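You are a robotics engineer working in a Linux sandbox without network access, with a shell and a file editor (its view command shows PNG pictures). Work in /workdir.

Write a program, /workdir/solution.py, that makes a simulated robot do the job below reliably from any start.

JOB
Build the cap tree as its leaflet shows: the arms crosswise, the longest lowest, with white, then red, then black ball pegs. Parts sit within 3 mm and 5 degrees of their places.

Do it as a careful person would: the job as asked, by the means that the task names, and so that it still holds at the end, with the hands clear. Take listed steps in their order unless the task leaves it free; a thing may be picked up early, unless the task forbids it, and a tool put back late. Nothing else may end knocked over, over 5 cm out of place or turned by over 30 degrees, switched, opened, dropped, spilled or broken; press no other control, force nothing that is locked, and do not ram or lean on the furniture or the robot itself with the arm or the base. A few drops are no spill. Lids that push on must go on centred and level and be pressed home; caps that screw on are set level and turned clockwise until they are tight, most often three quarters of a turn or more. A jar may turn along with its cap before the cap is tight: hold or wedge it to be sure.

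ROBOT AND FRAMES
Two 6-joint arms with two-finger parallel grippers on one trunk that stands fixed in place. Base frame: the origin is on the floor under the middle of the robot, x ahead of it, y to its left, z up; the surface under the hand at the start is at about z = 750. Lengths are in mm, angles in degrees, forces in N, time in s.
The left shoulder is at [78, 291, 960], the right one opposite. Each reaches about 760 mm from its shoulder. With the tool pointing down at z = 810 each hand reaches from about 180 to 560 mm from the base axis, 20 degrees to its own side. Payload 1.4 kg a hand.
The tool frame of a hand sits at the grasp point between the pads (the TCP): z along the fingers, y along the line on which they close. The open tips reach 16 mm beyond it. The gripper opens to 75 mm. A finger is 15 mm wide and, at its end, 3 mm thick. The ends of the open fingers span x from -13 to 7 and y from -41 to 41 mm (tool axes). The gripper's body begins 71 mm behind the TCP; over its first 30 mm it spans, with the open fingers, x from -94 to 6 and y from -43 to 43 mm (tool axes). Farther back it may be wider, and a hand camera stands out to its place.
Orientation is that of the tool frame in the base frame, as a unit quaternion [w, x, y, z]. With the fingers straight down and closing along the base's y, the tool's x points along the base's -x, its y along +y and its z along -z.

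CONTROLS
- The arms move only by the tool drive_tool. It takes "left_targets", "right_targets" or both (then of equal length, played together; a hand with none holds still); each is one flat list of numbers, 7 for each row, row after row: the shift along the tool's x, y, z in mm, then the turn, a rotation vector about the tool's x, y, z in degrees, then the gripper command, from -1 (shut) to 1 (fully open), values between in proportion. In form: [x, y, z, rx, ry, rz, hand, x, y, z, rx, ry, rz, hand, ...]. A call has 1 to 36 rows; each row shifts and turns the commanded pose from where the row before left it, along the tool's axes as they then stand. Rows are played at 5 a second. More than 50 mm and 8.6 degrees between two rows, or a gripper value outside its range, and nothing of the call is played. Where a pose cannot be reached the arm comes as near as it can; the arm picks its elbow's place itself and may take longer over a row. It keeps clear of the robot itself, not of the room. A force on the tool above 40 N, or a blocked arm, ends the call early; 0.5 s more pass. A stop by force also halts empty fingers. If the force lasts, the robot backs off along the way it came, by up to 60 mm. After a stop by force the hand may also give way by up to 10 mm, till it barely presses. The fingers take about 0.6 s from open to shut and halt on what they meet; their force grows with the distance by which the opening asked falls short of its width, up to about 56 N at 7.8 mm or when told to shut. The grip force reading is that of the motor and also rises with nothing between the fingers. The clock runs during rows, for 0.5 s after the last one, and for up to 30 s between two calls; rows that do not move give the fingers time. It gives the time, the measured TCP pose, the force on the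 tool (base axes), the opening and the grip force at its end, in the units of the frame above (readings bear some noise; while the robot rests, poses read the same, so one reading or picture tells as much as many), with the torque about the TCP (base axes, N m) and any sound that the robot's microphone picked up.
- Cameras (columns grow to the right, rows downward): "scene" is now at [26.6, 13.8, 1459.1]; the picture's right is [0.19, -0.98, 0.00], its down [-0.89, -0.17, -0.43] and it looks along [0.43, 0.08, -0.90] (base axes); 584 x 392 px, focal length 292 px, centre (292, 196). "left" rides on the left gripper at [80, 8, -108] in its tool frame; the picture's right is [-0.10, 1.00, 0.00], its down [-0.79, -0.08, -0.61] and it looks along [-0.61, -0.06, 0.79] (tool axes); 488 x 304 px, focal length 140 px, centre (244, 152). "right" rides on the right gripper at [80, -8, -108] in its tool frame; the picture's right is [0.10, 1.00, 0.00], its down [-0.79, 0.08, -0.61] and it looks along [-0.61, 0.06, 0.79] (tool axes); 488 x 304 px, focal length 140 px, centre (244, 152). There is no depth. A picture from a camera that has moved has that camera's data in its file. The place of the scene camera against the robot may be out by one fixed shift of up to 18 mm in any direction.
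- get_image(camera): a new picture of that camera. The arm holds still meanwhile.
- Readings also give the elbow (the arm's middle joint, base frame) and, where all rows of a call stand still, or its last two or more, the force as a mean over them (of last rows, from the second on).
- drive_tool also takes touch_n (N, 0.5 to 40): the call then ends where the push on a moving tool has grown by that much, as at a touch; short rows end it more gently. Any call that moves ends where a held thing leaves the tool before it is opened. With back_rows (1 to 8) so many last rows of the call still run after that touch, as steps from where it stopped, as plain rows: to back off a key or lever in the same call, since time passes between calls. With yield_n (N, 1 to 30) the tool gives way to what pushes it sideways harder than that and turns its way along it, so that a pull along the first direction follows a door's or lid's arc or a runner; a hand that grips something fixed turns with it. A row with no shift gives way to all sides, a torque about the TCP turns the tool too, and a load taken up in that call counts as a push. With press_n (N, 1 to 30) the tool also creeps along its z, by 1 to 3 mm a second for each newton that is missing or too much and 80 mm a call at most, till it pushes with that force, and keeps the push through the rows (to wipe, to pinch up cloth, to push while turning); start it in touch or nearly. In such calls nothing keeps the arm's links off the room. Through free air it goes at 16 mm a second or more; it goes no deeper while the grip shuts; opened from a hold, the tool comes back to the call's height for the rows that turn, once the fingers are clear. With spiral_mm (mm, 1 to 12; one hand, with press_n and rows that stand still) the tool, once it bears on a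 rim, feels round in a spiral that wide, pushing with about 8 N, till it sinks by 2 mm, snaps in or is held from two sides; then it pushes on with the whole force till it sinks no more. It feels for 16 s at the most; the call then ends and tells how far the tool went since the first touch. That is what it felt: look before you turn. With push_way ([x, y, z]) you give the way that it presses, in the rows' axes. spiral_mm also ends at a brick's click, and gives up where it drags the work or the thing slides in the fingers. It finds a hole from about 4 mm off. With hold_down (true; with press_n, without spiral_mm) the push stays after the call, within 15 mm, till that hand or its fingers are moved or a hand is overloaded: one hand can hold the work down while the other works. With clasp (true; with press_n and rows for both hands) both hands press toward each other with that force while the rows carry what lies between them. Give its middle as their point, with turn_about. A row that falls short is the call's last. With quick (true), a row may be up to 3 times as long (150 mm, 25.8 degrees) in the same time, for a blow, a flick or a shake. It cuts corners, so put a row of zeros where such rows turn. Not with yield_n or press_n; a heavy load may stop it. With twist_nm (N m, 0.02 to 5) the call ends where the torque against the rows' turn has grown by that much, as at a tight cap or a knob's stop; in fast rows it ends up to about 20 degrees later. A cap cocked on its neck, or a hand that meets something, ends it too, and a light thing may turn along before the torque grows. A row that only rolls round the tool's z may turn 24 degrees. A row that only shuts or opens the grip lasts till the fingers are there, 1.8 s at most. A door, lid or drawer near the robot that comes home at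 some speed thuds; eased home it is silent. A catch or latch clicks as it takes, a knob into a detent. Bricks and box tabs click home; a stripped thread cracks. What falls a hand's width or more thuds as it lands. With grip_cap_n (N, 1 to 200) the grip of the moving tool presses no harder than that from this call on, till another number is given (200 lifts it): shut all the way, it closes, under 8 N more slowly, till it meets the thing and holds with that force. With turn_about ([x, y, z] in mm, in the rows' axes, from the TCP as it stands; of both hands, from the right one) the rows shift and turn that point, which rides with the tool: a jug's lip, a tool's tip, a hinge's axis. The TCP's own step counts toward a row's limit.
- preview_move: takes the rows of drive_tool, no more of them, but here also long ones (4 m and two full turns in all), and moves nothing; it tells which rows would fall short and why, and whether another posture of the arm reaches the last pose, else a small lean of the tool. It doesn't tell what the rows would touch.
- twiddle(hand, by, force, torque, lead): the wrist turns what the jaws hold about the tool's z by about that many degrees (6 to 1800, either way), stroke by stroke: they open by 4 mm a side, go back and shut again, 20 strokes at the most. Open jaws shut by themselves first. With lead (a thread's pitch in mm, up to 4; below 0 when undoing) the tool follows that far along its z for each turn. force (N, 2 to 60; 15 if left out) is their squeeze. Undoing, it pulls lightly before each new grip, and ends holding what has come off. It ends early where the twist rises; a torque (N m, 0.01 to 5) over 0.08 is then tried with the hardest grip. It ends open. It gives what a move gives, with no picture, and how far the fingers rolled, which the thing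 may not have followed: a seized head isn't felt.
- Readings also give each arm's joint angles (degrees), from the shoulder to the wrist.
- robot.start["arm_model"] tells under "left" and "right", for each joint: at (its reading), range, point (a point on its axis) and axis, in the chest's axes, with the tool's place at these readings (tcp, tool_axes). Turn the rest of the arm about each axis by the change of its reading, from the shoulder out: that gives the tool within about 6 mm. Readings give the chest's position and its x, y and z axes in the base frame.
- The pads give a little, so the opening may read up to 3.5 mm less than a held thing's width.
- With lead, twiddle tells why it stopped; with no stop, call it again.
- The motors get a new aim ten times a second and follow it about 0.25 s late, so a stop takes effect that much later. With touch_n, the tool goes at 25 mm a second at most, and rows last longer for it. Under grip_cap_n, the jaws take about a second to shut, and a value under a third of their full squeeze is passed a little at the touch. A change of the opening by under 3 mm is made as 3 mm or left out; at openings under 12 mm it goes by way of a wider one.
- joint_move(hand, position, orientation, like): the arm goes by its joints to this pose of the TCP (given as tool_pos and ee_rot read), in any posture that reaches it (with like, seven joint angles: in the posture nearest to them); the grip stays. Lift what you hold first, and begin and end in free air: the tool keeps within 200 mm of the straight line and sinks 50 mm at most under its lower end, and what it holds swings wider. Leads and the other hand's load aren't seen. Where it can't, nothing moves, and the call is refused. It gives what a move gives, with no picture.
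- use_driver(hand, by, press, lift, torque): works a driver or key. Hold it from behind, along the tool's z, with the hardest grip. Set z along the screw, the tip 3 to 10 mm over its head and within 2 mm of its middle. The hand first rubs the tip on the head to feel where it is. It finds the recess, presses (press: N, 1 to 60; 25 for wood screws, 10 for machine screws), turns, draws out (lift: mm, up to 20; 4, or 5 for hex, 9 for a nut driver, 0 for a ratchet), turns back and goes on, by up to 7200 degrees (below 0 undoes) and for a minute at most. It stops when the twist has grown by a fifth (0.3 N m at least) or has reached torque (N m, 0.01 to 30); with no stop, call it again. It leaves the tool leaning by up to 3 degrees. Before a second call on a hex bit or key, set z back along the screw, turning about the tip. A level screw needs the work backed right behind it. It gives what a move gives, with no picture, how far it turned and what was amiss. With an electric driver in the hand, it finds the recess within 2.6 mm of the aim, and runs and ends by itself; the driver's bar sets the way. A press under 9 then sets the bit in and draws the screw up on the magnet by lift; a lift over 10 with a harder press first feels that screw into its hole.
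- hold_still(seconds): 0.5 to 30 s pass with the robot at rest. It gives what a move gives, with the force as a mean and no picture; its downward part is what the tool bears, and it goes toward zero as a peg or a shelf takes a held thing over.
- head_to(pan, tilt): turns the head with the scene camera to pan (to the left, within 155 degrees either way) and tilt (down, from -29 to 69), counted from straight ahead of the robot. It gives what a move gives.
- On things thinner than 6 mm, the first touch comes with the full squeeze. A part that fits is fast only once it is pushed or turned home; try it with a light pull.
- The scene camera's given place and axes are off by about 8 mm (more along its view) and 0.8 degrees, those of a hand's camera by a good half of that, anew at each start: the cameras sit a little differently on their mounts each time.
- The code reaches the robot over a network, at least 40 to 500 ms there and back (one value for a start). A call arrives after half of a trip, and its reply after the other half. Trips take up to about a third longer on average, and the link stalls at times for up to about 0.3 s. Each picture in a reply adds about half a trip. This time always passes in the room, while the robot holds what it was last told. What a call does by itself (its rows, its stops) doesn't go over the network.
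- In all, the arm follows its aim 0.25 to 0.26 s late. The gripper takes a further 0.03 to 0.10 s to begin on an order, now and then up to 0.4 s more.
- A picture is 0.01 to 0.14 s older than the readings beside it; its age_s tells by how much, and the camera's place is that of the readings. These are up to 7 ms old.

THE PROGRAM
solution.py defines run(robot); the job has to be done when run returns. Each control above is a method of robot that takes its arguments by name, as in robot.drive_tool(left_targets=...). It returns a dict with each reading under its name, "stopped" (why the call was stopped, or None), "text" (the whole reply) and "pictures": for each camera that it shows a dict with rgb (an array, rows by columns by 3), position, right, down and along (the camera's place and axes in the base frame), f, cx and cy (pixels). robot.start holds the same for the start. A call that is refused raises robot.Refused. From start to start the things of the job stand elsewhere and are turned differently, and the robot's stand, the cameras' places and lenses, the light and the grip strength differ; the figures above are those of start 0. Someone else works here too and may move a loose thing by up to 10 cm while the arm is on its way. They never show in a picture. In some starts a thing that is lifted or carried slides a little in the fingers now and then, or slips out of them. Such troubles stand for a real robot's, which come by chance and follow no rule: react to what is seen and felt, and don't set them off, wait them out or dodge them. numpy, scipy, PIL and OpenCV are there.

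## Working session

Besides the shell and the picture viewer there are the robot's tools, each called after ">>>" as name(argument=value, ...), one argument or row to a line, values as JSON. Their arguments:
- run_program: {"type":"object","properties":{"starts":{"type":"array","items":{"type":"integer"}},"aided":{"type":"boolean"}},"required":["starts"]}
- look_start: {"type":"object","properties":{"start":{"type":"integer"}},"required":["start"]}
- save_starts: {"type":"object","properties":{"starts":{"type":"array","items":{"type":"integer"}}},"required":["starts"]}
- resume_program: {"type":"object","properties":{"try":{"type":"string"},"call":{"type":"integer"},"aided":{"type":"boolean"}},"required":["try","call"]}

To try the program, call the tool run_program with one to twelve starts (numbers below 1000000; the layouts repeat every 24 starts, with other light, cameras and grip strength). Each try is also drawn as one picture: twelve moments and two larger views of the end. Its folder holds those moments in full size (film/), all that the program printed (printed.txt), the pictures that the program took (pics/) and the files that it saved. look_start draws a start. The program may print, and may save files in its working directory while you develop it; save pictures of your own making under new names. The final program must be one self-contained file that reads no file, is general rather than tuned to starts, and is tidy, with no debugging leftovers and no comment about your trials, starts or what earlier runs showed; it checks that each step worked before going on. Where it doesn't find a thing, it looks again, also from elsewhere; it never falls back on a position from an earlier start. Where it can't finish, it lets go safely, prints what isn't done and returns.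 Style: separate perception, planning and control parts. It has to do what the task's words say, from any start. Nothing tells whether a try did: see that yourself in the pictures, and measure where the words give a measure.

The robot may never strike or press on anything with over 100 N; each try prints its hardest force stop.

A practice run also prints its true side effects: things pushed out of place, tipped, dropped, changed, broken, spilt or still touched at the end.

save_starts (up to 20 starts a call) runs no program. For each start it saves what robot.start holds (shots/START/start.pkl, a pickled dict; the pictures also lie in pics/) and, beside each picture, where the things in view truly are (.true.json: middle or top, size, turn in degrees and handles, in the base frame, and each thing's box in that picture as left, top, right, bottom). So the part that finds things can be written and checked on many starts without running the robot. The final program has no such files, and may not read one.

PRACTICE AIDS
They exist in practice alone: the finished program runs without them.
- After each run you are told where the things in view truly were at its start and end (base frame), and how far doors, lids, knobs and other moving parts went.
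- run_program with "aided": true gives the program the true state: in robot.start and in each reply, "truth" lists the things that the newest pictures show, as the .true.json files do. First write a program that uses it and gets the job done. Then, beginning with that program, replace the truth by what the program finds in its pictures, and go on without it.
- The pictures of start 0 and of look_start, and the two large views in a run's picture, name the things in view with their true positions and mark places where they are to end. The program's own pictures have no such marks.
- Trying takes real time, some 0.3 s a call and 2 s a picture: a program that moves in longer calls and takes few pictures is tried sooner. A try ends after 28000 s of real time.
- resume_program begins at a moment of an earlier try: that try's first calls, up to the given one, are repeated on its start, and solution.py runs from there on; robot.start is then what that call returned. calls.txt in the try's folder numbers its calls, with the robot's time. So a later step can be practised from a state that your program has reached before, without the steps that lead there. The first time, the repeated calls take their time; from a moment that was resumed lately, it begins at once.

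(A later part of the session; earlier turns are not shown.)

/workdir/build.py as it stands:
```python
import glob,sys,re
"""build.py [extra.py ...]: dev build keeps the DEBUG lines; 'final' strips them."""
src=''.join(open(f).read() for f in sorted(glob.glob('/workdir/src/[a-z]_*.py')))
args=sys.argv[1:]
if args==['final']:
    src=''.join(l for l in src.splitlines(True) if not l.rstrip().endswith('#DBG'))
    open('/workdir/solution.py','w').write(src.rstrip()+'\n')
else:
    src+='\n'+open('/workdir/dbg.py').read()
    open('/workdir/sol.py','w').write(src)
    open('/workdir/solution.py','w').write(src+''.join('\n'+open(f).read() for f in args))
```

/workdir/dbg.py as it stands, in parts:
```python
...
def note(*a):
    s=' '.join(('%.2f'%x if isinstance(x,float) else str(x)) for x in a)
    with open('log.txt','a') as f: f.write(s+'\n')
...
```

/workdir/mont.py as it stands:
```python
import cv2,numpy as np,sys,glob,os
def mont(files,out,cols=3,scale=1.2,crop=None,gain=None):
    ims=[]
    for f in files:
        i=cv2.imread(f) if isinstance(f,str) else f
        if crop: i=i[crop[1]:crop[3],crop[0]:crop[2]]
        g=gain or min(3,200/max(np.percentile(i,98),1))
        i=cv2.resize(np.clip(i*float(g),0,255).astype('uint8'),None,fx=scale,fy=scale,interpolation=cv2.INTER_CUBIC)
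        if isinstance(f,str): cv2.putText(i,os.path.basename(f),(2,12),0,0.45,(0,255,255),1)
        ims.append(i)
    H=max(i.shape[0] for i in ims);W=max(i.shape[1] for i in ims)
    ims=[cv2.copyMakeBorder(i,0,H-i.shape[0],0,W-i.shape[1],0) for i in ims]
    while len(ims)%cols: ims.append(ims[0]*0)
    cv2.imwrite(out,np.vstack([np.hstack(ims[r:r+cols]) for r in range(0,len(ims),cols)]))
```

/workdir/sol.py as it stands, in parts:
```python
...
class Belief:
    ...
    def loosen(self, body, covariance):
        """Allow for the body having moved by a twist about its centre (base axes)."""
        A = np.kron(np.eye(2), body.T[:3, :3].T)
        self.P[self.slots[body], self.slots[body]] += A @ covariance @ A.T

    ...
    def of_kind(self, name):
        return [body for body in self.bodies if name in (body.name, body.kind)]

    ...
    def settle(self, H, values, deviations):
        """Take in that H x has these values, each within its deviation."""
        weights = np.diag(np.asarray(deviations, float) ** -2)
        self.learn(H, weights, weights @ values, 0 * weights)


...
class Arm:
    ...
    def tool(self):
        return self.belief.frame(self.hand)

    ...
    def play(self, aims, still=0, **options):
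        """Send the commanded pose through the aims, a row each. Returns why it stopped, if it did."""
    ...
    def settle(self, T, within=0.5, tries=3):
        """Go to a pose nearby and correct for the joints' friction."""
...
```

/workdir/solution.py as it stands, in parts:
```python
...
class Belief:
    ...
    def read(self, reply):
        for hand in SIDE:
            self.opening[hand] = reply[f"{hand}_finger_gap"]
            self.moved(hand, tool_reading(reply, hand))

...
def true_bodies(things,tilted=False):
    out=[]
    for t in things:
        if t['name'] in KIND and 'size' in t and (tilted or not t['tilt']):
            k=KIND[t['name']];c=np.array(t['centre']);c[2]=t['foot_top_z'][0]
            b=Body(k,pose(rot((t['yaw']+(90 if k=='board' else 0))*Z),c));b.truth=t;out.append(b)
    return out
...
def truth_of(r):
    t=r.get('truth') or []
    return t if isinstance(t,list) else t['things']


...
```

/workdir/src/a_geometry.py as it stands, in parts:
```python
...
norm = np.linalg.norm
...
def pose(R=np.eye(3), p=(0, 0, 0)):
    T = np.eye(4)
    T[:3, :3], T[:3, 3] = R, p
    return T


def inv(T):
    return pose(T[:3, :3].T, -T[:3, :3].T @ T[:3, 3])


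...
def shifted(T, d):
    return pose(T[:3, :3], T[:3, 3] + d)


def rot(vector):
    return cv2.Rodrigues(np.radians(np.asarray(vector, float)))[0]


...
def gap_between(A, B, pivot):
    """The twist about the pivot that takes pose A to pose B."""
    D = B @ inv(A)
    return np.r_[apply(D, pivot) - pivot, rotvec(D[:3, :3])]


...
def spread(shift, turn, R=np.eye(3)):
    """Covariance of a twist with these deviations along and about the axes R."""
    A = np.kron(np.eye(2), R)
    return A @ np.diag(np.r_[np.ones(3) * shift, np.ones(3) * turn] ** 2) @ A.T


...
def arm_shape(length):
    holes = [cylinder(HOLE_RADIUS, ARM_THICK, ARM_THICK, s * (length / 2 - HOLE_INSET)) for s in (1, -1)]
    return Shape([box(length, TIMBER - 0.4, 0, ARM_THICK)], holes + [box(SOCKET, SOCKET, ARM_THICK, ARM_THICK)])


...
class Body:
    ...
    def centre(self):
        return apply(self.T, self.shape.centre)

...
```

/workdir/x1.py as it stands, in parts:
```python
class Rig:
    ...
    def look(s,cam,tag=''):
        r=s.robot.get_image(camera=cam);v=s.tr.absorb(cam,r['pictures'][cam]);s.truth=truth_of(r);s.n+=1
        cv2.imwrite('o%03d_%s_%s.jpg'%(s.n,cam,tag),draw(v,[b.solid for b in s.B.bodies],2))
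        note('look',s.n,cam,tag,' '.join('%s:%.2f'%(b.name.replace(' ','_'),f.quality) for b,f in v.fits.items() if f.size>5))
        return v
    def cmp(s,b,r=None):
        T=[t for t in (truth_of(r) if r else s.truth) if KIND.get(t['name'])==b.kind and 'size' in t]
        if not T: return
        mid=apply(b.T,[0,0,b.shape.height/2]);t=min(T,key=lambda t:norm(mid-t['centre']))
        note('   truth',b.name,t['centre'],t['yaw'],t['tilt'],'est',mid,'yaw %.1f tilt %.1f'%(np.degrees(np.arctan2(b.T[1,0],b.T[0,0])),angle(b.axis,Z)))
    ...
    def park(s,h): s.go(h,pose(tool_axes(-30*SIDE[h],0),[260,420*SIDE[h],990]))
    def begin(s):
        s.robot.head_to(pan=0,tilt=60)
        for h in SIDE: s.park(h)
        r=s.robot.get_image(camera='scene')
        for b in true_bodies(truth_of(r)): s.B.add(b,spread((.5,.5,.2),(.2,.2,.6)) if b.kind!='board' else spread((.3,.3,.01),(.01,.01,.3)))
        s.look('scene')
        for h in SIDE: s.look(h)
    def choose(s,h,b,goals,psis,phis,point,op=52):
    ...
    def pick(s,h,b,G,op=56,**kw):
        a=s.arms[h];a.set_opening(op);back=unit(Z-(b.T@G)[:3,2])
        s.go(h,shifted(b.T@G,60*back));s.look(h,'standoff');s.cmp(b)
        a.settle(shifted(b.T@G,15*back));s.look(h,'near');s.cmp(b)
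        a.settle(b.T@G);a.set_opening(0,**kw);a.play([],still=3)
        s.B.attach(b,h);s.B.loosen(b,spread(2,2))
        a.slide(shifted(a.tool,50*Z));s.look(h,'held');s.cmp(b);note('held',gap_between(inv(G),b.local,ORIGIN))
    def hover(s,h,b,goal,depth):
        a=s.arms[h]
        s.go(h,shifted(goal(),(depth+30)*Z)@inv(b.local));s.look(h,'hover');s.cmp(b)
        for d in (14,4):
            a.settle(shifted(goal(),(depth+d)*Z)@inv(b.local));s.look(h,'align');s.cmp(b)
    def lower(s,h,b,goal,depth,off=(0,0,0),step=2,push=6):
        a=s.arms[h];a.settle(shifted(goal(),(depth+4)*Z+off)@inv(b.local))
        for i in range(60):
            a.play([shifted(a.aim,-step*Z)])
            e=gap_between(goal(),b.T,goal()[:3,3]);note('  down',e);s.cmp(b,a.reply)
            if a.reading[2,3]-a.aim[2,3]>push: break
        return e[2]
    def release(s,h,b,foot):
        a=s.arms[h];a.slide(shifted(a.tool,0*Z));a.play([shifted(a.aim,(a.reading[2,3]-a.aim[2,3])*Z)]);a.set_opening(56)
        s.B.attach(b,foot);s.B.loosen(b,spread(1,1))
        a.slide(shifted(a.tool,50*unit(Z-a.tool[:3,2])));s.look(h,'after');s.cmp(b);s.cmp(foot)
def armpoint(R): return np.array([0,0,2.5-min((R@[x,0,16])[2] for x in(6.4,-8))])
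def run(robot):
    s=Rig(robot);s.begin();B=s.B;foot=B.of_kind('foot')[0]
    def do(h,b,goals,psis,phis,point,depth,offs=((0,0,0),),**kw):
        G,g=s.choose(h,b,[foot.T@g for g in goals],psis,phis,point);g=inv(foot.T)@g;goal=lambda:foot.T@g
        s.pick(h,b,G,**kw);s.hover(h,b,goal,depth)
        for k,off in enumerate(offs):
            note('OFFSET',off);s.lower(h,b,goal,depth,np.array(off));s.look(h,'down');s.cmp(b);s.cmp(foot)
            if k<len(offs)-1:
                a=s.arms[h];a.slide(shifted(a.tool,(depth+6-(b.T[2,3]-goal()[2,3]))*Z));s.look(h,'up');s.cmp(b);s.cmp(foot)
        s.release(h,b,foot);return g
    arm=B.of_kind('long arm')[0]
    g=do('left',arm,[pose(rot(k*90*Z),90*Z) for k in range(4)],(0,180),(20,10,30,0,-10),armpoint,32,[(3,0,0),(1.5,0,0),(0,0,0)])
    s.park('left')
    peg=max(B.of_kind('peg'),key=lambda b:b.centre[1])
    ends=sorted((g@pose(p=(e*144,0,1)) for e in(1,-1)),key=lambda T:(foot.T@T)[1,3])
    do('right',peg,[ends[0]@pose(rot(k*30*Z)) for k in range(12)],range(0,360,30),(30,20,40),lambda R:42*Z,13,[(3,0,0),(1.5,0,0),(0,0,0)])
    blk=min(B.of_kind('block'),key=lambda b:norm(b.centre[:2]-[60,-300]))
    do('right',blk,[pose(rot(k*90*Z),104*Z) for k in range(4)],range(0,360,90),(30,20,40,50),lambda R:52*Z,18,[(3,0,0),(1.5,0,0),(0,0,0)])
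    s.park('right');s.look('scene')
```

```bash
cd /workdir && python3 - <<'E'
s=open('x1.py').read()
s=s.replace("for b in true_bodies(truth_of(r)):","for b in true_bodies({(t['name'],tuple(t.get('centre',()))):t for t in truth_of(s.robot.start)+truth_of(r)}.values()):")
open('x1.py','w').write(s)
E
python3 build.py x1.py; wc -l src/* solution.py
```

```text
  247 src/a_geometry.py
  123 src/b_robot.py
  188 src/c_vision.py
  171 src/d_belief.py
   96 src/e_tracking.py
  113 src/g_room.py
   85 src/j_arms.py
 1133 solution.py
 2156 total
```

>>> run_program(
  starts=[23],
  aided=true,
)

```text
start 23: the program crashed; ended at 98 s after 83 calls; force stops 0; side effects: none; picture: runs/010_start23/film.png
truly, at the start (base frame, mm): tree foot middle [363.0, 56.0, 819.0], turned -16.0 degrees; long arm middle [415.0, 280.0, 765.0], turned 0.0 degrees; ball peg middle [290.0, -95.0, 790.0], turned -90.0 degrees; ball peg middle [443.0, -248.0, 780.0], turned -153.0 degrees; trunk block middle [584.0, 21.0, 810.0], turned 172.0 degrees; medium arm middle [388.0, 370.0, 765.0], turned -19.0 degrees; ball peg middle [434.0, -95.0, 790.0], turned -90.0 degrees; ball peg middle [286.0, -217.0, 788.0], turned 116.0 degrees; trunk block middle [540.0, -130.0, 810.0], turned -90.0 degrees; short arm middle [415.0, 215.0, 765.0], turned 0.0 degrees; ball peg middle [488.0, -112.0, 788.0], turned -99.0 degrees; ball peg middle [362.0, -95.0, 790.0], turned -90.0 degrees; tree top middle [540.0, -205.0, 796.0], turned -90.0 degrees; cap tree board middle [415.0, 70.0, 761.0], turned -90.0 degrees; cap brush middle [509.0, -378.0, 766.0], turned -62.0 degrees
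truly, at the end (base frame, mm): tree foot middle [363.0, 56.0, 819.0], turned -16.0 degrees; long arm middle [367.0, 55.0, 881.0], turned -16.0 degrees; ball peg middle [290.0, -95.0, 790.0], turned -90.0 degrees; ball peg middle [443.0, -248.0, 780.0], turned -153.0 degrees; trunk block middle [584.0, 21.0, 810.0], turned 172.0 degrees; medium arm middle [388.0, 370.0, 765.0], turned -19.0 degrees; ball peg middle [434.0, -95.0, 790.0], turned -90.0 degrees; ball peg middle [286.0, -217.0, 788.0], turned 116.0 degrees; trunk block middle [540.0, -130.0, 810.0], turned -90.0 degrees; short arm middle [415.0, 215.0, 765.0], turned 0.0 degrees; ball peg middle [488.0, -112.0, 788.0], turned -99.0 degrees; ball peg middle [362.0, -95.0, 790.0], turned -90.0 degrees; tree top middle [540.0, -205.0, 796.0], turned -90.0 degrees; cap brush middle [509.0, -378.0, 766.0], turned -62.0 degrees; box lid middle [563.0, 558.0, 850.0], turned -88.0 degrees; lint roller roll middle [522.0, -557.0, 776.0], turned to 0.0 degrees (shut 0.0, open 360.0)
truly, parts that move: lint roller roll turns from 0 (shut) to 360 (open) degrees: 0 at the start, 0 to 0 on the way, 0 at the end
Traceback (most recent call last):
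  File "solution.py", line 1130, in run
    do('right',peg,[ends[0]@pose(rot(k*30*Z)) for k in range(12)],range(0,360,30),(30,20,40),lambda R:42*Z,13,[(3,0,0),(1.5,0,0),(0,0,0)])
    ~~^^^^^^^^^^^^^^^^^^^^^^^^^^^^^^^^^^^^^^^^^^^^^^^^^^^^^^^^^^^^^^^^^^^^^^^^^^^^^^^^^^^^^^^^^^^^^^^^^^^^^^^^^^^^^^^^^^^^^^^^^^^^^^^^^^^^
  File "solution.py", line 1118, in do
    G,g=s.choose(h,b,[foot.T@g for g in goals],psis,phis,point);g=inv(foot.T)@g;goal=lambda:foot.T@g
        ~~~~~~~~^^^^^^^^^^^^^^^^^^^^^^^^^^^^^^^^^^^^^^^^^^^^^^^
  File "solution.py", line 1090, in choose
    note('choose',b.name,best and best[3:]);return best[1:3]
                                                   ~~~~^^^^^
TypeError: 'NoneType' object is not subscriptable
```

```bash
cd /workdir && cut -c1-200 runs/010_start23/log.txt | sed 's/None None//' | head -150; cat runs/010_start23/printed.txt | head -5 | cut -c1-300; python3 -c "
from mont import mont;import glob
mont(sorted(glob.glob('runs/010_start23/o*.jpg'))[3:12],'v/a.png',3,.6,gain=1)"
```

```text
play left 15 {} lag [ 1.8 -0.3 -0.3  0.  -0.  -0.3] F [ 2.  -0.6  1.8] gap 75.00 
play right 13 {} lag [-0.2  0.5 -0.8  0.3 -0.2 -0. ] F [-0.4  0.3 -0.1] gap 75.00 
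look 1 scene  board:0.72 long_arm:0.74 foot:0.69 medium_arm:0.84 short_arm:0.72 block:0.72 block:0.69 top:0.64 None_peg:0.86 None_peg:0.62 None_peg:0.54 None_peg:0.91 None_peg:0.86 None_peg:0.84
look 2 left  board:0.79 long_arm:0.84 foot:0.80 medium_arm:0.75 short_arm:0.92 None_peg:0.40 None_peg:0.85 None_peg:0.86
look 3 right  board:0.77 long_arm:0.95 foot:0.85 medium_arm:0.94 short_arm:0.72 top:0.69 None_peg:0.73 None_peg:0.58 None_peg:0.90
choose long arm (0, 20, np.float64(37.07266612255739))
play left 3 {} lag [ 2.  -0.3  0.   0.  -0.  -0.3] F [ 0.4  0.  -0.1] gap 55.90 
play left 12 {} lag [-0.   0.4 -0.4  0.2 -0.1  0. ] F [ 1.9 -0.4 -0.9] gap 55.90 
look 4 left standoff board:0.80 long_arm:0.87 foot:0.62 medium_arm:0.94 short_arm:0.88 block:0.82 block:0.79 None_peg:0.72
   truth long arm [415.0, 280.0, 765.0] 0.00 0 est [414.7 280.5 765. ] yaw -0.1 tilt 0.1
play left 5 {} lag [-0.1  0.1 -0.1  0.   0.1 -0.3] F [0.6 0.4 2.1] gap 55.90 
look 5 left near board:0.75 long_arm:0.89 foot:0.65 medium_arm:0.95 short_arm:0.86 block:0.80 block:0.85 None_peg:0.79
   truth long arm [415.0, 280.0, 765.0] 0.00 0 est [414.8 280.6 765. ] yaw -0.1 tilt 0.1
play left 2 {} lag [-0.6 -0.5 -1.  -0.1  0.2 -0.3] F [0.3 0.1 1.7] gap 55.90 
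play left 1 {} lag [-0.1  0.3 -0.3 -0.1  0.3 -0.2] F [-0.5 -0.1  0.6] gap 55.90 
play left 1 {} lag [ 0.2  0.2  0.2 -0.1  0.3 -0.3] F [-1.1  0.5  0.1] gap 55.90 
play left 3 {} lag [-0.6  0.5 -0.4 -0.1  0.2 -0.2] F [0.6 0.8 0.1] gap 33.60 
play left 3 {} lag [-0.6  0.5 -0.4 -0.1  0.2 -0.2] F [0.1 0.1 0.8] gap 33.60 
play left 5 {} lag [ 0.4 -1.3  1.1 -0.3 -0.1 -0.2] F [ 0.2 -0.5 -1.9] gap 33.60 
look 6 left held long_arm:0.91 board:0.85 foot:0.60 medium_arm:0.95 short_arm:0.82 block:0.84 block:0.76 None_peg:0.75
   truth long arm [413.0, 281.0, 813.0] 0.00 0 est [413.7 281.3 812.8] yaw -0.3 tilt 0.3
held [-0.   0.3  0.3  0.  -0.1  0. ]
play left 13 {} lag [-2.  -0.1  1.2  0.2 -0.1 -0.2] F [-1.6  1.3 -2.8] gap 33.60 
look 7 left hover long_arm:0.91 board:0.75 foot:0.78 medium_arm:0.75 short_arm:0.94 block:0.78 top:0.75 None_peg:0.78 None_peg:0.68 None_peg:0.86 None_peg:0.84 None_peg:0.70 None_peg:0.83
   truth long arm [364.0, 59.0, 916.0] -15.00 1 est [363.3  58.8 916.3] yaw -15.4 tilt 0.8
play left 2 {} lag [ 0.  -0.6  0.7 -0.2 -0.   0.1] F [ 1.4 -1.7 -0.4] gap 33.60 
play left 1 {} lag [-0.3 -1.1  0.8 -0.1 -0.  -0.2] F [ 0.2  0.5 -1.6] gap 33.60 
play left 1 {} lag [-0.7 -1.   0.   0.1  0.  -0.4] F [-0.8  1.6 -1.5] gap 33.60 
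look 8 left align long_arm:0.92 board:0.73 foot:0.80 medium_arm:0.81 short_arm:0.95 block:0.74 top:0.72 None_peg:0.79 None_peg:0.64 None_peg:0.87 None_peg:0.80 None_peg:0.67 None_peg:0.84
   truth long arm [364.0, 55.0, 901.0] -16.00 0 est [363.   55.1 902.2] yaw -15.5 tilt 0.5
play left 2 {} lag [-0.2 -1.2 -1.2 -0.2 -0.1 -0.4] F [-0.4 -0.2  0.9] gap 33.60 
play left 1 {} lag [ 1.  -1.8  0.6 -0.2 -0.1 -0.1] F [ 0.6 -1.2 -0.4] gap 33.60 
play left 1 {} lag [ 0.2 -0.8 -0.3 -0.1 -0.2 -0.2] F [-2.7  1.8 -2.8] gap 33.60 
look 9 left align long_arm:0.92 board:0.72 foot:0.77 medium_arm:0.81 short_arm:0.95 block:0.82 top:0.73 None_peg:0.78 None_peg:0.67 None_peg:0.80 None_peg:0.80 None_peg:0.69 None_peg:0.80
   truth long arm [365.0, 54.0, 892.0] -16.00 0 est [363.9  54.3 892.6] yaw -15.5 tilt 0.6
OFFSET (3, 0, 0)
play left 1 {} lag [ 0.7 -0.4  0.2 -0.3 -0.1 -0.3] F [ 0.6 -0.7 -1. ] gap 33.60 
play left 1 {} lag [ 0.  -0.9  0.2  0.1 -0.1 -0.2] F [-0.1 -1.6 -1.9] gap 33.60 
play left 1 {} lag [-0.1 -0.6 -0.5 -0.1  0.2 -0. ] F [-0.1  1.  -0.7] gap 33.60 
play left 1 {} lag [ 0.5 -1.  -0.6 -0.2  0.1  0.1] F [ 0.8 -0.5 -0.6] gap 33.60 
  down [ 2.6  0.3 34.8  0.3 -0.2 -0.3]
   truth long arm [368.0, 57.0, 889.0] -16.00 1 est [365.5  55.7 889.8] yaw -15.9 tilt 0.8
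play left 1 {} lag [ 0.4 -0.9 -0.8 -0.2  0.1  0.1] F [0.6 0.1 0.3] gap 33.60 
  down [ 2.7  0.2 33.   0.3 -0.2 -0.3]
   truth long arm [368.0, 57.0, 887.0] -16.00 1 est [365.6  55.6 888. ] yaw -15.9 tilt 0.8
play left 1 {} lag [ 0.5 -0.9 -2.1 -0.1  0.   0.1] F [0.  0.4 4.3] gap 33.60 
  down [ 2.6  0.2 32.3  0.2 -0.2 -0.3]
   truth long arm [368.0, 57.0, 887.0] -16.00 1 est [365.5  55.6 887.3] yaw -15.9 tilt 0.6
play left 1 {} lag [ 0.6 -0.9 -3.7 -0.1  0.   0.1] F [ 0.6 -0.7  9.2] gap 33.60 
  down [ 2.5  0.2 31.9  0.2 -0.2 -0.3]
   truth long arm [368.0, 57.0, 887.0] -16.00 1 est [365.4  55.6 886.9] yaw -15.9 tilt 0.6
play left 1 {} lag [ 0.4 -0.8 -5.4 -0.   0.2  0.1] F [ 0.4  0.  11.3] gap 33.60 
  down [ 2.7  0.1 31.6  0.2 -0.3 -0.3]
   truth long arm [368.0, 57.0, 887.0] -16.00 1 est [365.6  55.5 886.6] yaw -15.9 tilt 0.6
play left 1 {} lag [ 0.2 -0.6 -6.5 -0.   0.3  0.1] F [-0.7  0.9 13.3] gap 33.60 
  down [ 3.  -0.1 30.6  0.2 -0.4 -0.3]
   truth long arm [368.0, 56.0, 887.0] -16.00 2 est [365.9  55.3 885.6] yaw -15.9 tilt 0.7
look 10 left down long_arm:0.83 board:0.70 foot:0.74 medium_arm:0.71 short_arm:0.95 block:0.81 top:0.81 None_peg:0.80 None_peg:0.69 None_peg:0.86 None_peg:0.78 None_peg:0.75 None_peg:0.82
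   truth long arm [368.0, 56.0, 887.0] -16.00 2 est [367.   56.7 887.6] yaw -15.7 tilt 0.8
   truth foot [363.0, 56.0, 819.0] -16.00 0 est [362.8  55.9 819. ] yaw -15.7 tilt 0.5
play left 1 {} lag [ 0.  -0.2 -2.3 -0.   0.2  0.1] F [-1.3  2.6 -0.4] gap 33.60 
look 11 left up long_arm:0.84 board:0.69 foot:0.75 medium_arm:0.81 short_arm:0.95 block:0.79 top:0.75 None_peg:0.75 None_peg:0.57 None_peg:0.83 None_peg:0.79 None_peg:0.73 None_peg:0.83
   truth long arm [368.0, 56.0, 887.0] -16.00 2 est [366.5  56.9 888.2] yaw -15.7 tilt 1.0
   truth foot [363.0, 56.0, 819.0] -16.00 0 est [362.8  55.9 819. ] yaw -15.7 tilt 0.5
OFFSET (1.5, 0, 0)
play left 1 {} lag [-0.6 -0.8 -0.1 -0.4  0.4  0. ] F [-0.2  0.4 -2.4] gap 33.60 
play left 1 {} lag [-0.4 -0.2 -0.1 -0.3  0.1  0.1] F [-0.9  0.8 -1.3] gap 33.60 
play left 1 {} lag [-0.3  0.3 -0.2 -0.2 -0.2  0.1] F [-0.4  0.6 -1.3] gap 33.60 
play left 1 {} lag [ 0.1  0.  -0.4 -0.2  0.   0.1] F [ 1.6 -2.2 -1.5] gap 33.60 
  down [ 1.  -0.3 34.3 -0.1  0.1 -0. ]
   truth long arm [366.0, 55.0, 888.0] -16.00 2 est [363.9  55.3 889.2] yaw -15.7 tilt 0.4
play left 1 {} lag [ 0.5 -1.6 -0.5 -0.1 -0.1 -0. ] F [ 2.7 -1.9  0.1] gap 33.60 
  down [ 0.5  1.2 32.4 -0.2  0.2  0.1]
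   truth long arm [365.0, 55.0, 886.0] -16.00 2 est [363.5  56.9 887.4] yaw -15.6 tilt 0.5
play left 1 {} lag [ 1.5 -2.1  0.  -0.2 -0.1 -0.1] F [ 1.4 -1.4  0.8] gap 33.60 
  down [-0.5  1.7 29.9 -0.2  0.2  0.1]
   truth long arm [364.0, 56.0, 884.0] -16.00 2 est [362.4  57.4 884.9] yaw -15.5 tilt 0.5
play left 1 {} lag [ 2.  -1.8 -0.1 -0.  -0.1 -0. ] F [-0.7 -0.5 -0.3] gap 33.60 
  down [-1.   1.4 28.  -0.3  0.2  0.1]
   truth long arm [364.0, 56.0, 882.0] -16.00 2 est [361.9  57.1 883. ] yaw -15.6 tilt 0.4
play left 1 {} lag [ 2.2 -1.4 -0.5 -0.  -0.1 -0. ] F [ 0.4 -0.3  0. ] gap 33.60 
  down [-1.2  1.  26.4 -0.3  0.2  0.1]
   truth long arm [363.0, 56.0, 880.0] -16.00 2 est [361.7  56.7 881.4] yaw -15.6 tilt 0.4
play left 1 {} lag [ 1.8 -1.9 -1.2 -0.  -0.1 -0. ] F [-0.3  0.3  0.1] gap 33.60 
  down [-0.8  1.5 25.1 -0.3  0.2  0.1]
   truth long arm [363.0, 56.0, 879.0] -16.00 2 est [362.1  57.2 880.1] yaw -15.6 tilt 0.4
play left 1 {} lag [ 1.9 -1.8 -0.9 -0.  -0.1 -0. ] F [ 1.4 -0.9 -1. ] gap 33.60 
  down [-0.9  1.4 22.8 -0.3  0.2  0.1]
   truth long arm [363.0, 56.0, 877.0] -16.00 2 est [362.   57.1 877.8] yaw -15.6 tilt 0.4
play left 1 {} lag [ 2.3 -1.8 -0.6  0.1 -0.1  0.1] F [ 1.2 -0.8  0.3] gap 33.60 
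  down [-1.3  1.4 20.5 -0.4  0.3 -0.1]
   truth long arm [363.0, 56.0, 874.0] -16.00 2 est [361.6  57.1 875.5] yaw -15.7 tilt 0.4
play left 1 {} lag [ 2.5 -1.4 -1.5 -0.1 -0.3  0.1] F [-1.1 -0.2  0.3] gap 33.60 
  down [-1.6  1.1 19.5 -0.2  0.4 -0. ]
   truth long arm [363.0, 56.0, 873.0] -16.00 2 est [361.4  56.8 874.4] yaw -15.7 tilt 0.6
play left 1 {} lag [ 2.2 -1.8 -1.2  0.1 -0.1  0.1] F [-0.2 -0.6 -0.6] gap 33.60 
  down [-1.2  1.4 17.2 -0.4  0.3 -0.1]
   truth long arm [363.0, 56.0, 871.0] -16.00 2 est [361.7  57.1 872.1] yaw -15.7 tilt 0.4
play left 1 {} lag [ 2.1 -1.7 -1.7 -0.1 -0.3  0.1] F [-0.1 -0.2  1.3] gap 33.60 
  down [-1.2  1.4 15.7 -0.2  0.4 -0. ]
   truth long arm [363.0, 56.0, 870.0] -16.00 2 est [361.8  57.1 870.7] yaw -15.7 tilt 0.6
play left 1 {} lag [ 2.4 -1.4 -0.7  0.1 -0.1  0.1] F [0.3 0.5 0.7] gap 33.60 
  down [-1.4  1.1 12.7 -0.4  0.3 -0.1]
   truth long arm [363.0, 56.0, 867.0] -16.00 2 est [361.5  56.8 867.6] yaw -15.7 tilt 0.4
play left 1 {} lag [ 2.  -1.8 -0.5  0.1 -0.1  0.1] F [-0.2  0.  -0.2] gap 33.60 
  down [-1.   1.5 10.5 -0.4  0.3 -0.1]
   truth long arm [363.0, 56.0, 864.0] -16.00 2 est [361.9  57.2 865.4] yaw -15.7 tilt 0.4
play left 1 {} lag [ 2.  -2.  -1.1  0.1 -0.1  0.1] F [-0.8 -0.4  0. ] gap 33.60 
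  down [-1.   1.7  9.1 -0.4  0.3 -0.1]
   truth long arm [363.0, 56.0, 863.0] -16.00 2 est [361.9  57.4 864. ] yaw -15.7 tilt 0.4
play left 1 {} lag [ 2.1 -2.  -1.2  0.1 -0.1  0.1] F [-0.1 -0.6 -0.3] gap 33.60 
  down [-1.1  1.7  7.2 -0.4  0.3 -0.1]
   truth long arm [363.0, 56.0, 861.0] -16.00 2 est [361.8  57.4 862.1] yaw -15.7 tilt 0.4
play left 1 {} lag [ 2.  -2.  -0.8  0.1 -0.1  0.1] F [ 0.  -0.1 -0.5] gap 33.60 
  down [-1.   1.7  4.8 -0.4  0.3 -0.1]
   truth long arm [363.0, 56.0, 859.0] -16.00 2 est [361.9  57.4 859.7] yaw -15.7 tilt 0.4
play left 1 {} lag [ 1.9 -1.8 -0.3  0.1 -0.1  0. ] F [ 0.2  0.  -0.2] gap 33.60 
  down [-0.9  1.5  2.3 -0.4  0.3  0. ]
   truth long arm [363.0, 56.0, 856.0] -16.00 2 est [362.   57.2 857.3] yaw -15.6 tilt 0.4
play left 1 {} lag [ 2.  -1.8 -1.3  0.  -0.3  0.1] F [-1.3  0.8  3. ] gap 33.60 
  down [-1.1  1.6  1.3 -0.4  0.4 -0.1]
   truth long arm [363.0, 56.0, 856.0] -16.00 2 est [361.9  57.2 856.3] yaw -15.7 tilt 0.5
play left 1 {} lag [ 1.9 -2.  -3.   0.  -0.3  0.1] F [-1.7  1.1  8.5] gap 33.60 
  down [-1.   1.7  1.  -0.4  0.4 -0.1]
   truth long arm [363.0, 56.0, 856.0] -16.00 2 est [362.   57.4 856. ] yaw -15.7 tilt 0.5
play left 1 {} lag [ 2.  -2.  -4.9  0.1 -0.   0.1] F [-2.2  0.   9.8] gap 33.60 
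  down [-1.   1.7  0.9 -0.4  0.1 -0.1]
   truth long arm [363.0, 56.0, 856.0] -16.00 2 est [361.9  57.4 855.8] yaw -15.7 tilt 0.3
play left 1 {} lag [ 1.8 -2.3 -6.3  0.1 -0.   0.1] F [-2.   0.9 12.8] gap 33.60 
  down [-0.8  2.   0.3 -0.4  0.1 -0.1]
   truth long arm [363.0, 56.0, 856.0] -16.00 2 est [362.1  57.7 855.2] yaw -15.7 tilt 0.3
look 12 left down long_arm:0.82 board:0.75 foot:0.67 medium_arm:0.79 short_arm:0.95 top:0.89 None_peg:0.77 None_peg:0.69 None_peg:0.79 None_peg:0.77 None_peg:0.72 None_peg:0.80
   truth long arm [363.0, 56.0, 856.0] -16.00 2 est [361.7  56.3 857. ] yaw -15.9 tilt 0.5
   truth foot [363.0, 56.0, 819.0] -16.00 0 est [362.8  56.  818.9] yaw -15.8 tilt 0.4
play left 4 {} lag [ 1.5 -1.6  1.   0.2 -0.   0.1] F [-0.5  0.3 -1.6] gap 33.60 
look 13 left up long_arm:0.85 board:0.70 foot:0.76 medium_arm:0.83 short_arm:0.95 block:0.92 top:0.85 None_peg:0.71 None_peg:0.62 None_peg:0.81 None_peg:0.83 None_peg:0.60 None_peg:0.83
   truth long arm [364.0, 56.0, 882.0] -16.00 2 est [361.6  56.5 883.6] yaw -15.9 tilt 0.7
   truth foot [363.0, 56.0, 819.0] -16.00 0 est [362.8  56.  818.9] yaw -15.8 tilt 0.3
OFFSET (0, 0, 0)
play left 1 {} lag [ 1.  -2.  -0.4  0.  -0.2 -0.2] F [-3.   2.5 -1. ] gap 33.60 
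play left 1 {} lag [ 1.8 -1.8 -0.8  0.  -0.  -0.1] F [0.6 0.4 0. ] gap 33.60 
play left 1 {} lag [ 1.3 -1.2 -0.7 -0.1  0.1 -0.2] F [-0.8  0.8 -1.4] gap 33.60 
play left 1 {} lag [ 1.3 -0.9 -1.5 -0.2 -0.  -0.2] F [-0.7  0.2 -0.6] gap 33.60 
  down [ 0.6 -0.7 34.7  0.3 -0.   0. ]
   truth long arm [366.0, 55.0, 888.0] -16.00 2 est [363.4  55.  889.5] yaw -15.8 tilt 0.6
play left 1 {} lag [ 1.2 -1.3 -1.6 -0.2 -0.1 -0.3] F [-0.1 -0.2  1.2] gap 33.60 
  down [ 0.7 -0.3 32.8  0.3  0.   0.1]
   truth long arm [366.0, 55.0, 887.0] -16.00 2 est [363.5  55.4 887.7] yaw -15.7 tilt 0.6
play left 1 {} lag [ 0.9 -1.6 -3.3 -0.2  0.1 -0.3] F [ 0.2 -0.1  7.6] gap 33.60 
  down [ 1.  -0.  32.5  0.2 -0.1  0.1]
Traceback (most recent call last):
```

View /workdir/v/a.png

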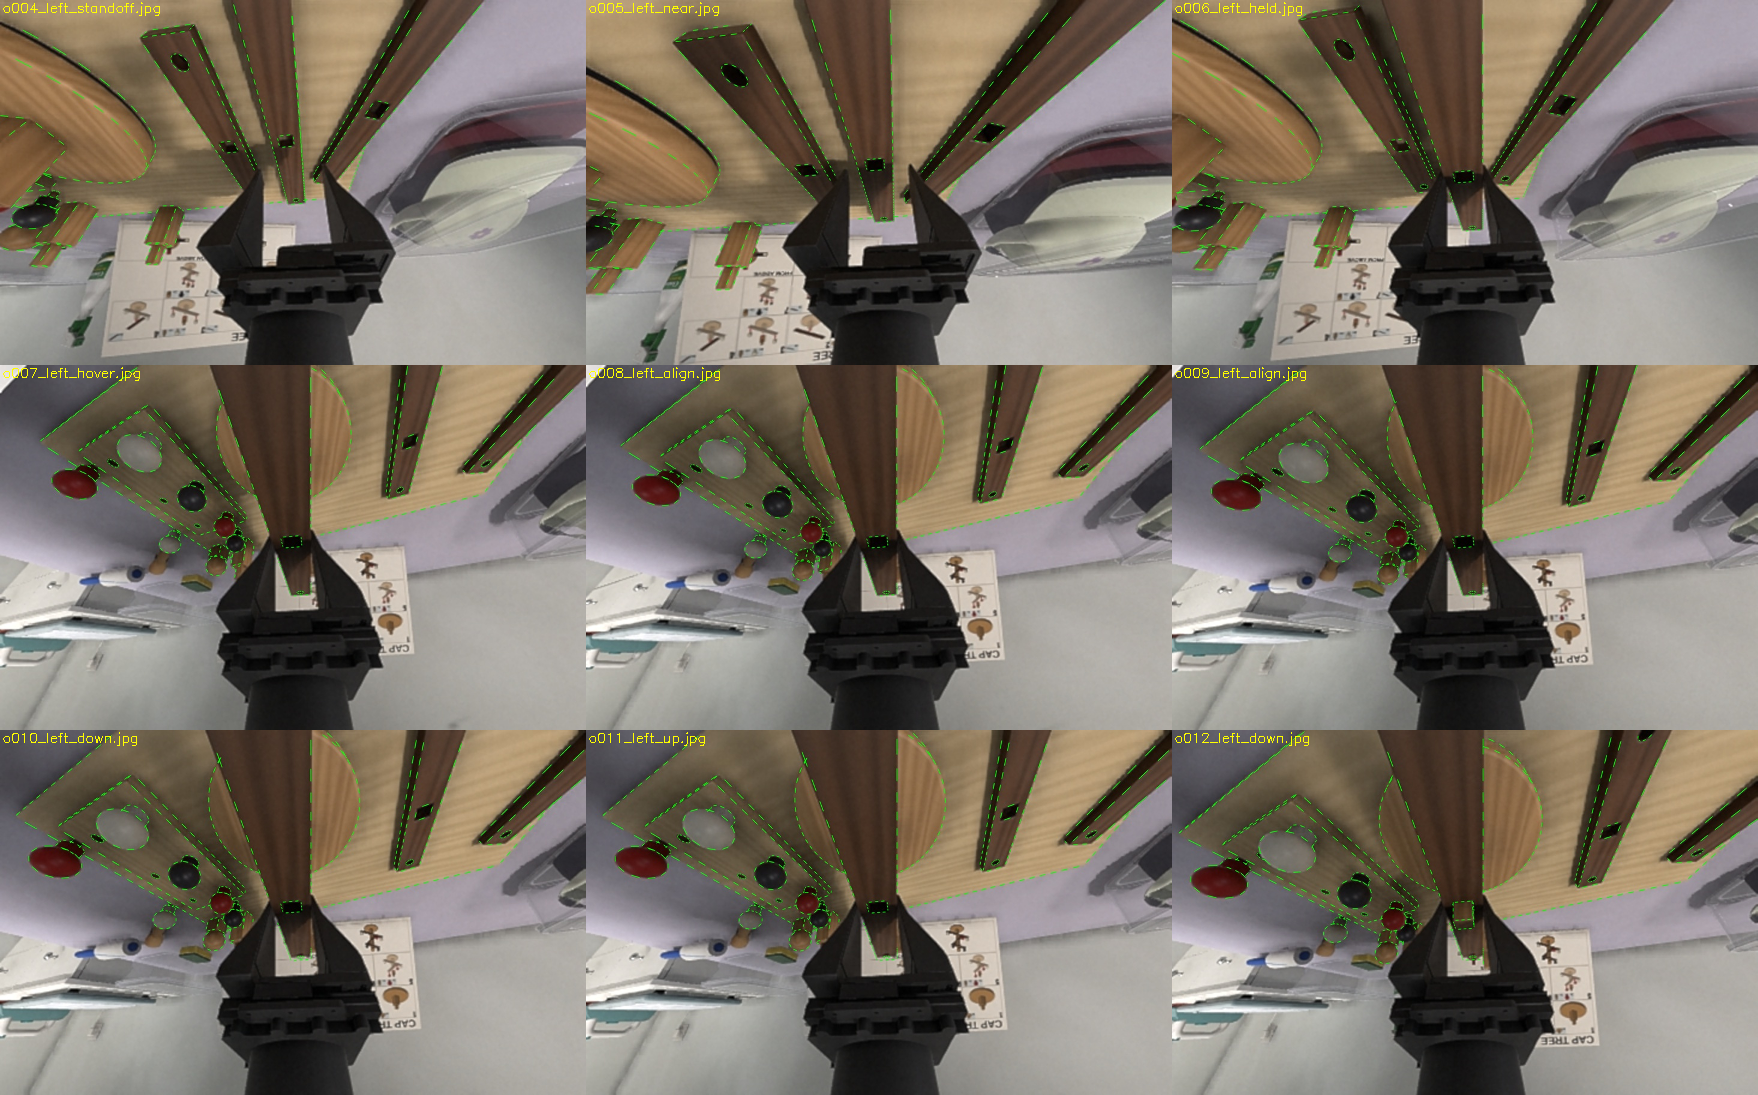

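```bash
cd /workdir && sed -i 's/box(length, TIMBER - 0.4, 0, ARM_THICK)/box(length, TIMBER, 0, ARM_THICK)/' src/a_geometry.py && python3 - <<'E'
s=open('x1.py').read()
s=s.replace("s.B.loosen(b,spread(2,2))","s.B.loosen(b,spread((.4,2,.4),(2,.7,2),a.tool[:3,:3]))")
i=s.index("def run(robot)")
s=s[:i]+'''def run(robot):
    s=Rig(robot);s.begin();B=s.B;foot=B.of_kind('foot')[0]
    def do(h,b,goals,psis,phis,point,depth,off,spiral,**kw):
        G,g=s.choose(h,b,[foot.T@g for g in goals],psis,phis,point);g=inv(foot.T)@g;goal=lambda:foot.T@g
        s.pick(h,b,G,**kw);s.hover(h,b,goal,depth);a=s.arms[h]
        note('OFFSET',off)
        if spiral:
            a.settle(shifted(goal(),(depth+2)*Z+off)@inv(b.local));s.cmp(b,a.reply)
            a.play([],still=3,press_n=spiral,spiral_mm=5,push_way=[float(x) for x in a.tool[:3,:3].T@-Z]);note(a.reply['text'][:900]);s.cmp(b,a.reply);s.cmp(foot,a.reply)
            note('  at',gap_between(goal(),b.T,goal()[:3,3]))
        s.lower(h,b,goal,depth,np.array(off),step=4 if b.kind!='peg' else 1.5,push=6 if b.kind!='peg' else 3,skip=spiral);s.look(h,'down');s.cmp(b);s.cmp(foot);s.cmp(arm)
        s.release(h,b,foot);s.cmp(arm);return g
    arm=B.of_kind('long arm')[0]
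    g=do('left',arm,[pose(rot(k*90*Z),90*Z) for k in range(4)],(0,180),(20,10,30,0,-10),armpoint,32,(2,2.5,0),6)
    s.park('left')
    ends=sorted((g@pose(p=(e*144,0,1)) for e in(1,-1)),key=lambda T:(foot.T@T)[1,3])
    pegs=sorted(B.of_kind('peg'),key=lambda b:-b.centre[1]+b.centre[0]/10)
    do('right',pegs[0],[ends[0]@pose(rot(k*30*Z)) for k in range(12)],range(0,360,30),(30,20,40),lambda R:42*Z,13,(0,0,0),0)
    blk=min(B.of_kind('block'),key=lambda b:norm(b.centre[:2]-[60,-300]))
    do('right',blk,[pose(rot(k*90*Z),104*Z) for k in range(4)],range(0,360,90),(30,20,40,50),lambda R:52*Z,18,(0,0,0),0)
    do('right',pegs[1],[ends[1]@pose(rot(k*30*Z)) for k in range(12)],range(0,360,30),(30,20,40),lambda R:42*Z,13,(2.5,2,0),3)
    s.park('right');s.look('scene')
'''
s=s.replace("step=2,push=6):\n        a=s.arms[h];a.settle(","step=2,push=6,skip=0):\n        a=s.arms[h]\n        if not skip: a.settle(")
s=s.replace("e=gap_between(goal(),b.T,goal()[:3,3]);note('  down',e);s.cmp(b,a.reply)","e=gap_between(goal(),b.T,goal()[:3,3]);note('  down',e);s.cmp(b,a.reply)\n            if e[2]<-8: break")
open('x1.py','w').write(s)
E
python3 build.py x1.py
```

```text
(no output)
```

>>> run_program(
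  starts=[23],
  aided=true,
)

```text
start 23: the program ran to its end; ended at 257 s after 171 calls; force stops 0; side effects: none; picture: runs/011_start23/film.png
truly, at the start (base frame, mm): tree foot middle [363.0, 56.0, 819.0], turned -16.0 degrees; long arm middle [415.0, 280.0, 765.0], turned 0.0 degrees; ball peg middle [290.0, -95.0, 790.0], turned -90.0 degrees; ball peg middle [443.0, -248.0, 780.0], turned -153.0 degrees; trunk block middle [584.0, 21.0, 810.0], turned 172.0 degrees; medium arm middle [388.0, 370.0, 765.0], turned -19.0 degrees; ball peg middle [434.0, -95.0, 790.0], turned -90.0 degrees; ball peg middle [286.0, -217.0, 788.0], turned 116.0 degrees; trunk block middle [540.0, -130.0, 810.0], turned -90.0 degrees; short arm middle [415.0, 215.0, 765.0], turned 0.0 degrees; ball peg middle [488.0, -112.0, 788.0], turned -99.0 degrees; ball peg middle [362.0, -95.0, 790.0], turned -90.0 degrees; tree top middle [540.0, -205.0, 796.0], turned -90.0 degrees; cap tree board middle [415.0, 70.0, 761.0], turned -90.0 degrees; cap brush middle [509.0, -378.0, 766.0], turned -62.0 degrees
truly, at the end (base frame, mm): tree foot middle [363.0, 56.0, 819.0], turned -16.0 degrees; long arm middle [363.0, 56.0, 856.0], turned -16.0 degrees; ball peg middle [502.0, 16.0, 874.0], turned -107.0 degrees; ball peg middle [443.0, -248.0, 780.0], turned -153.0 degrees; trunk block middle [584.0, 21.0, 810.0], turned 172.0 degrees; medium arm middle [388.0, 370.0, 765.0], turned -19.0 degrees; ball peg middle [434.0, -95.0, 790.0], turned -90.0 degrees; ball peg middle [286.0, -217.0, 788.0], turned 116.0 degrees; trunk block middle [365.0, 55.0, 915.0], turned -16.0 degrees; short arm middle [415.0, 215.0, 765.0], turned 0.0 degrees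; ball peg middle [488.0, -112.0, 788.0], turned -99.0 degrees; ball peg middle [350.0, 176.0, 774.0], turned -92.0 degrees; tree top middle [540.0, -205.0, 796.0], turned -90.0 degrees; cap brush middle [509.0, -378.0, 766.0], turned -62.0 degrees; box lid middle [563.0, 558.0, 850.0], turned -88.0 degrees; baseball cap middle [572.0, 564.0, 799.0], its own corners [[423.0, 630.0, 765.0], [433.0, 480.0, 763.0], [643.0, 488.0, 765.0], [700.0, 657.0, 812.0]], 68% lying open
truly, parts that move: lint roller roll turns from 0 (shut) to 360 (open) degrees: 0 at the start, 0 to 0 on the way, 0 at the end
```

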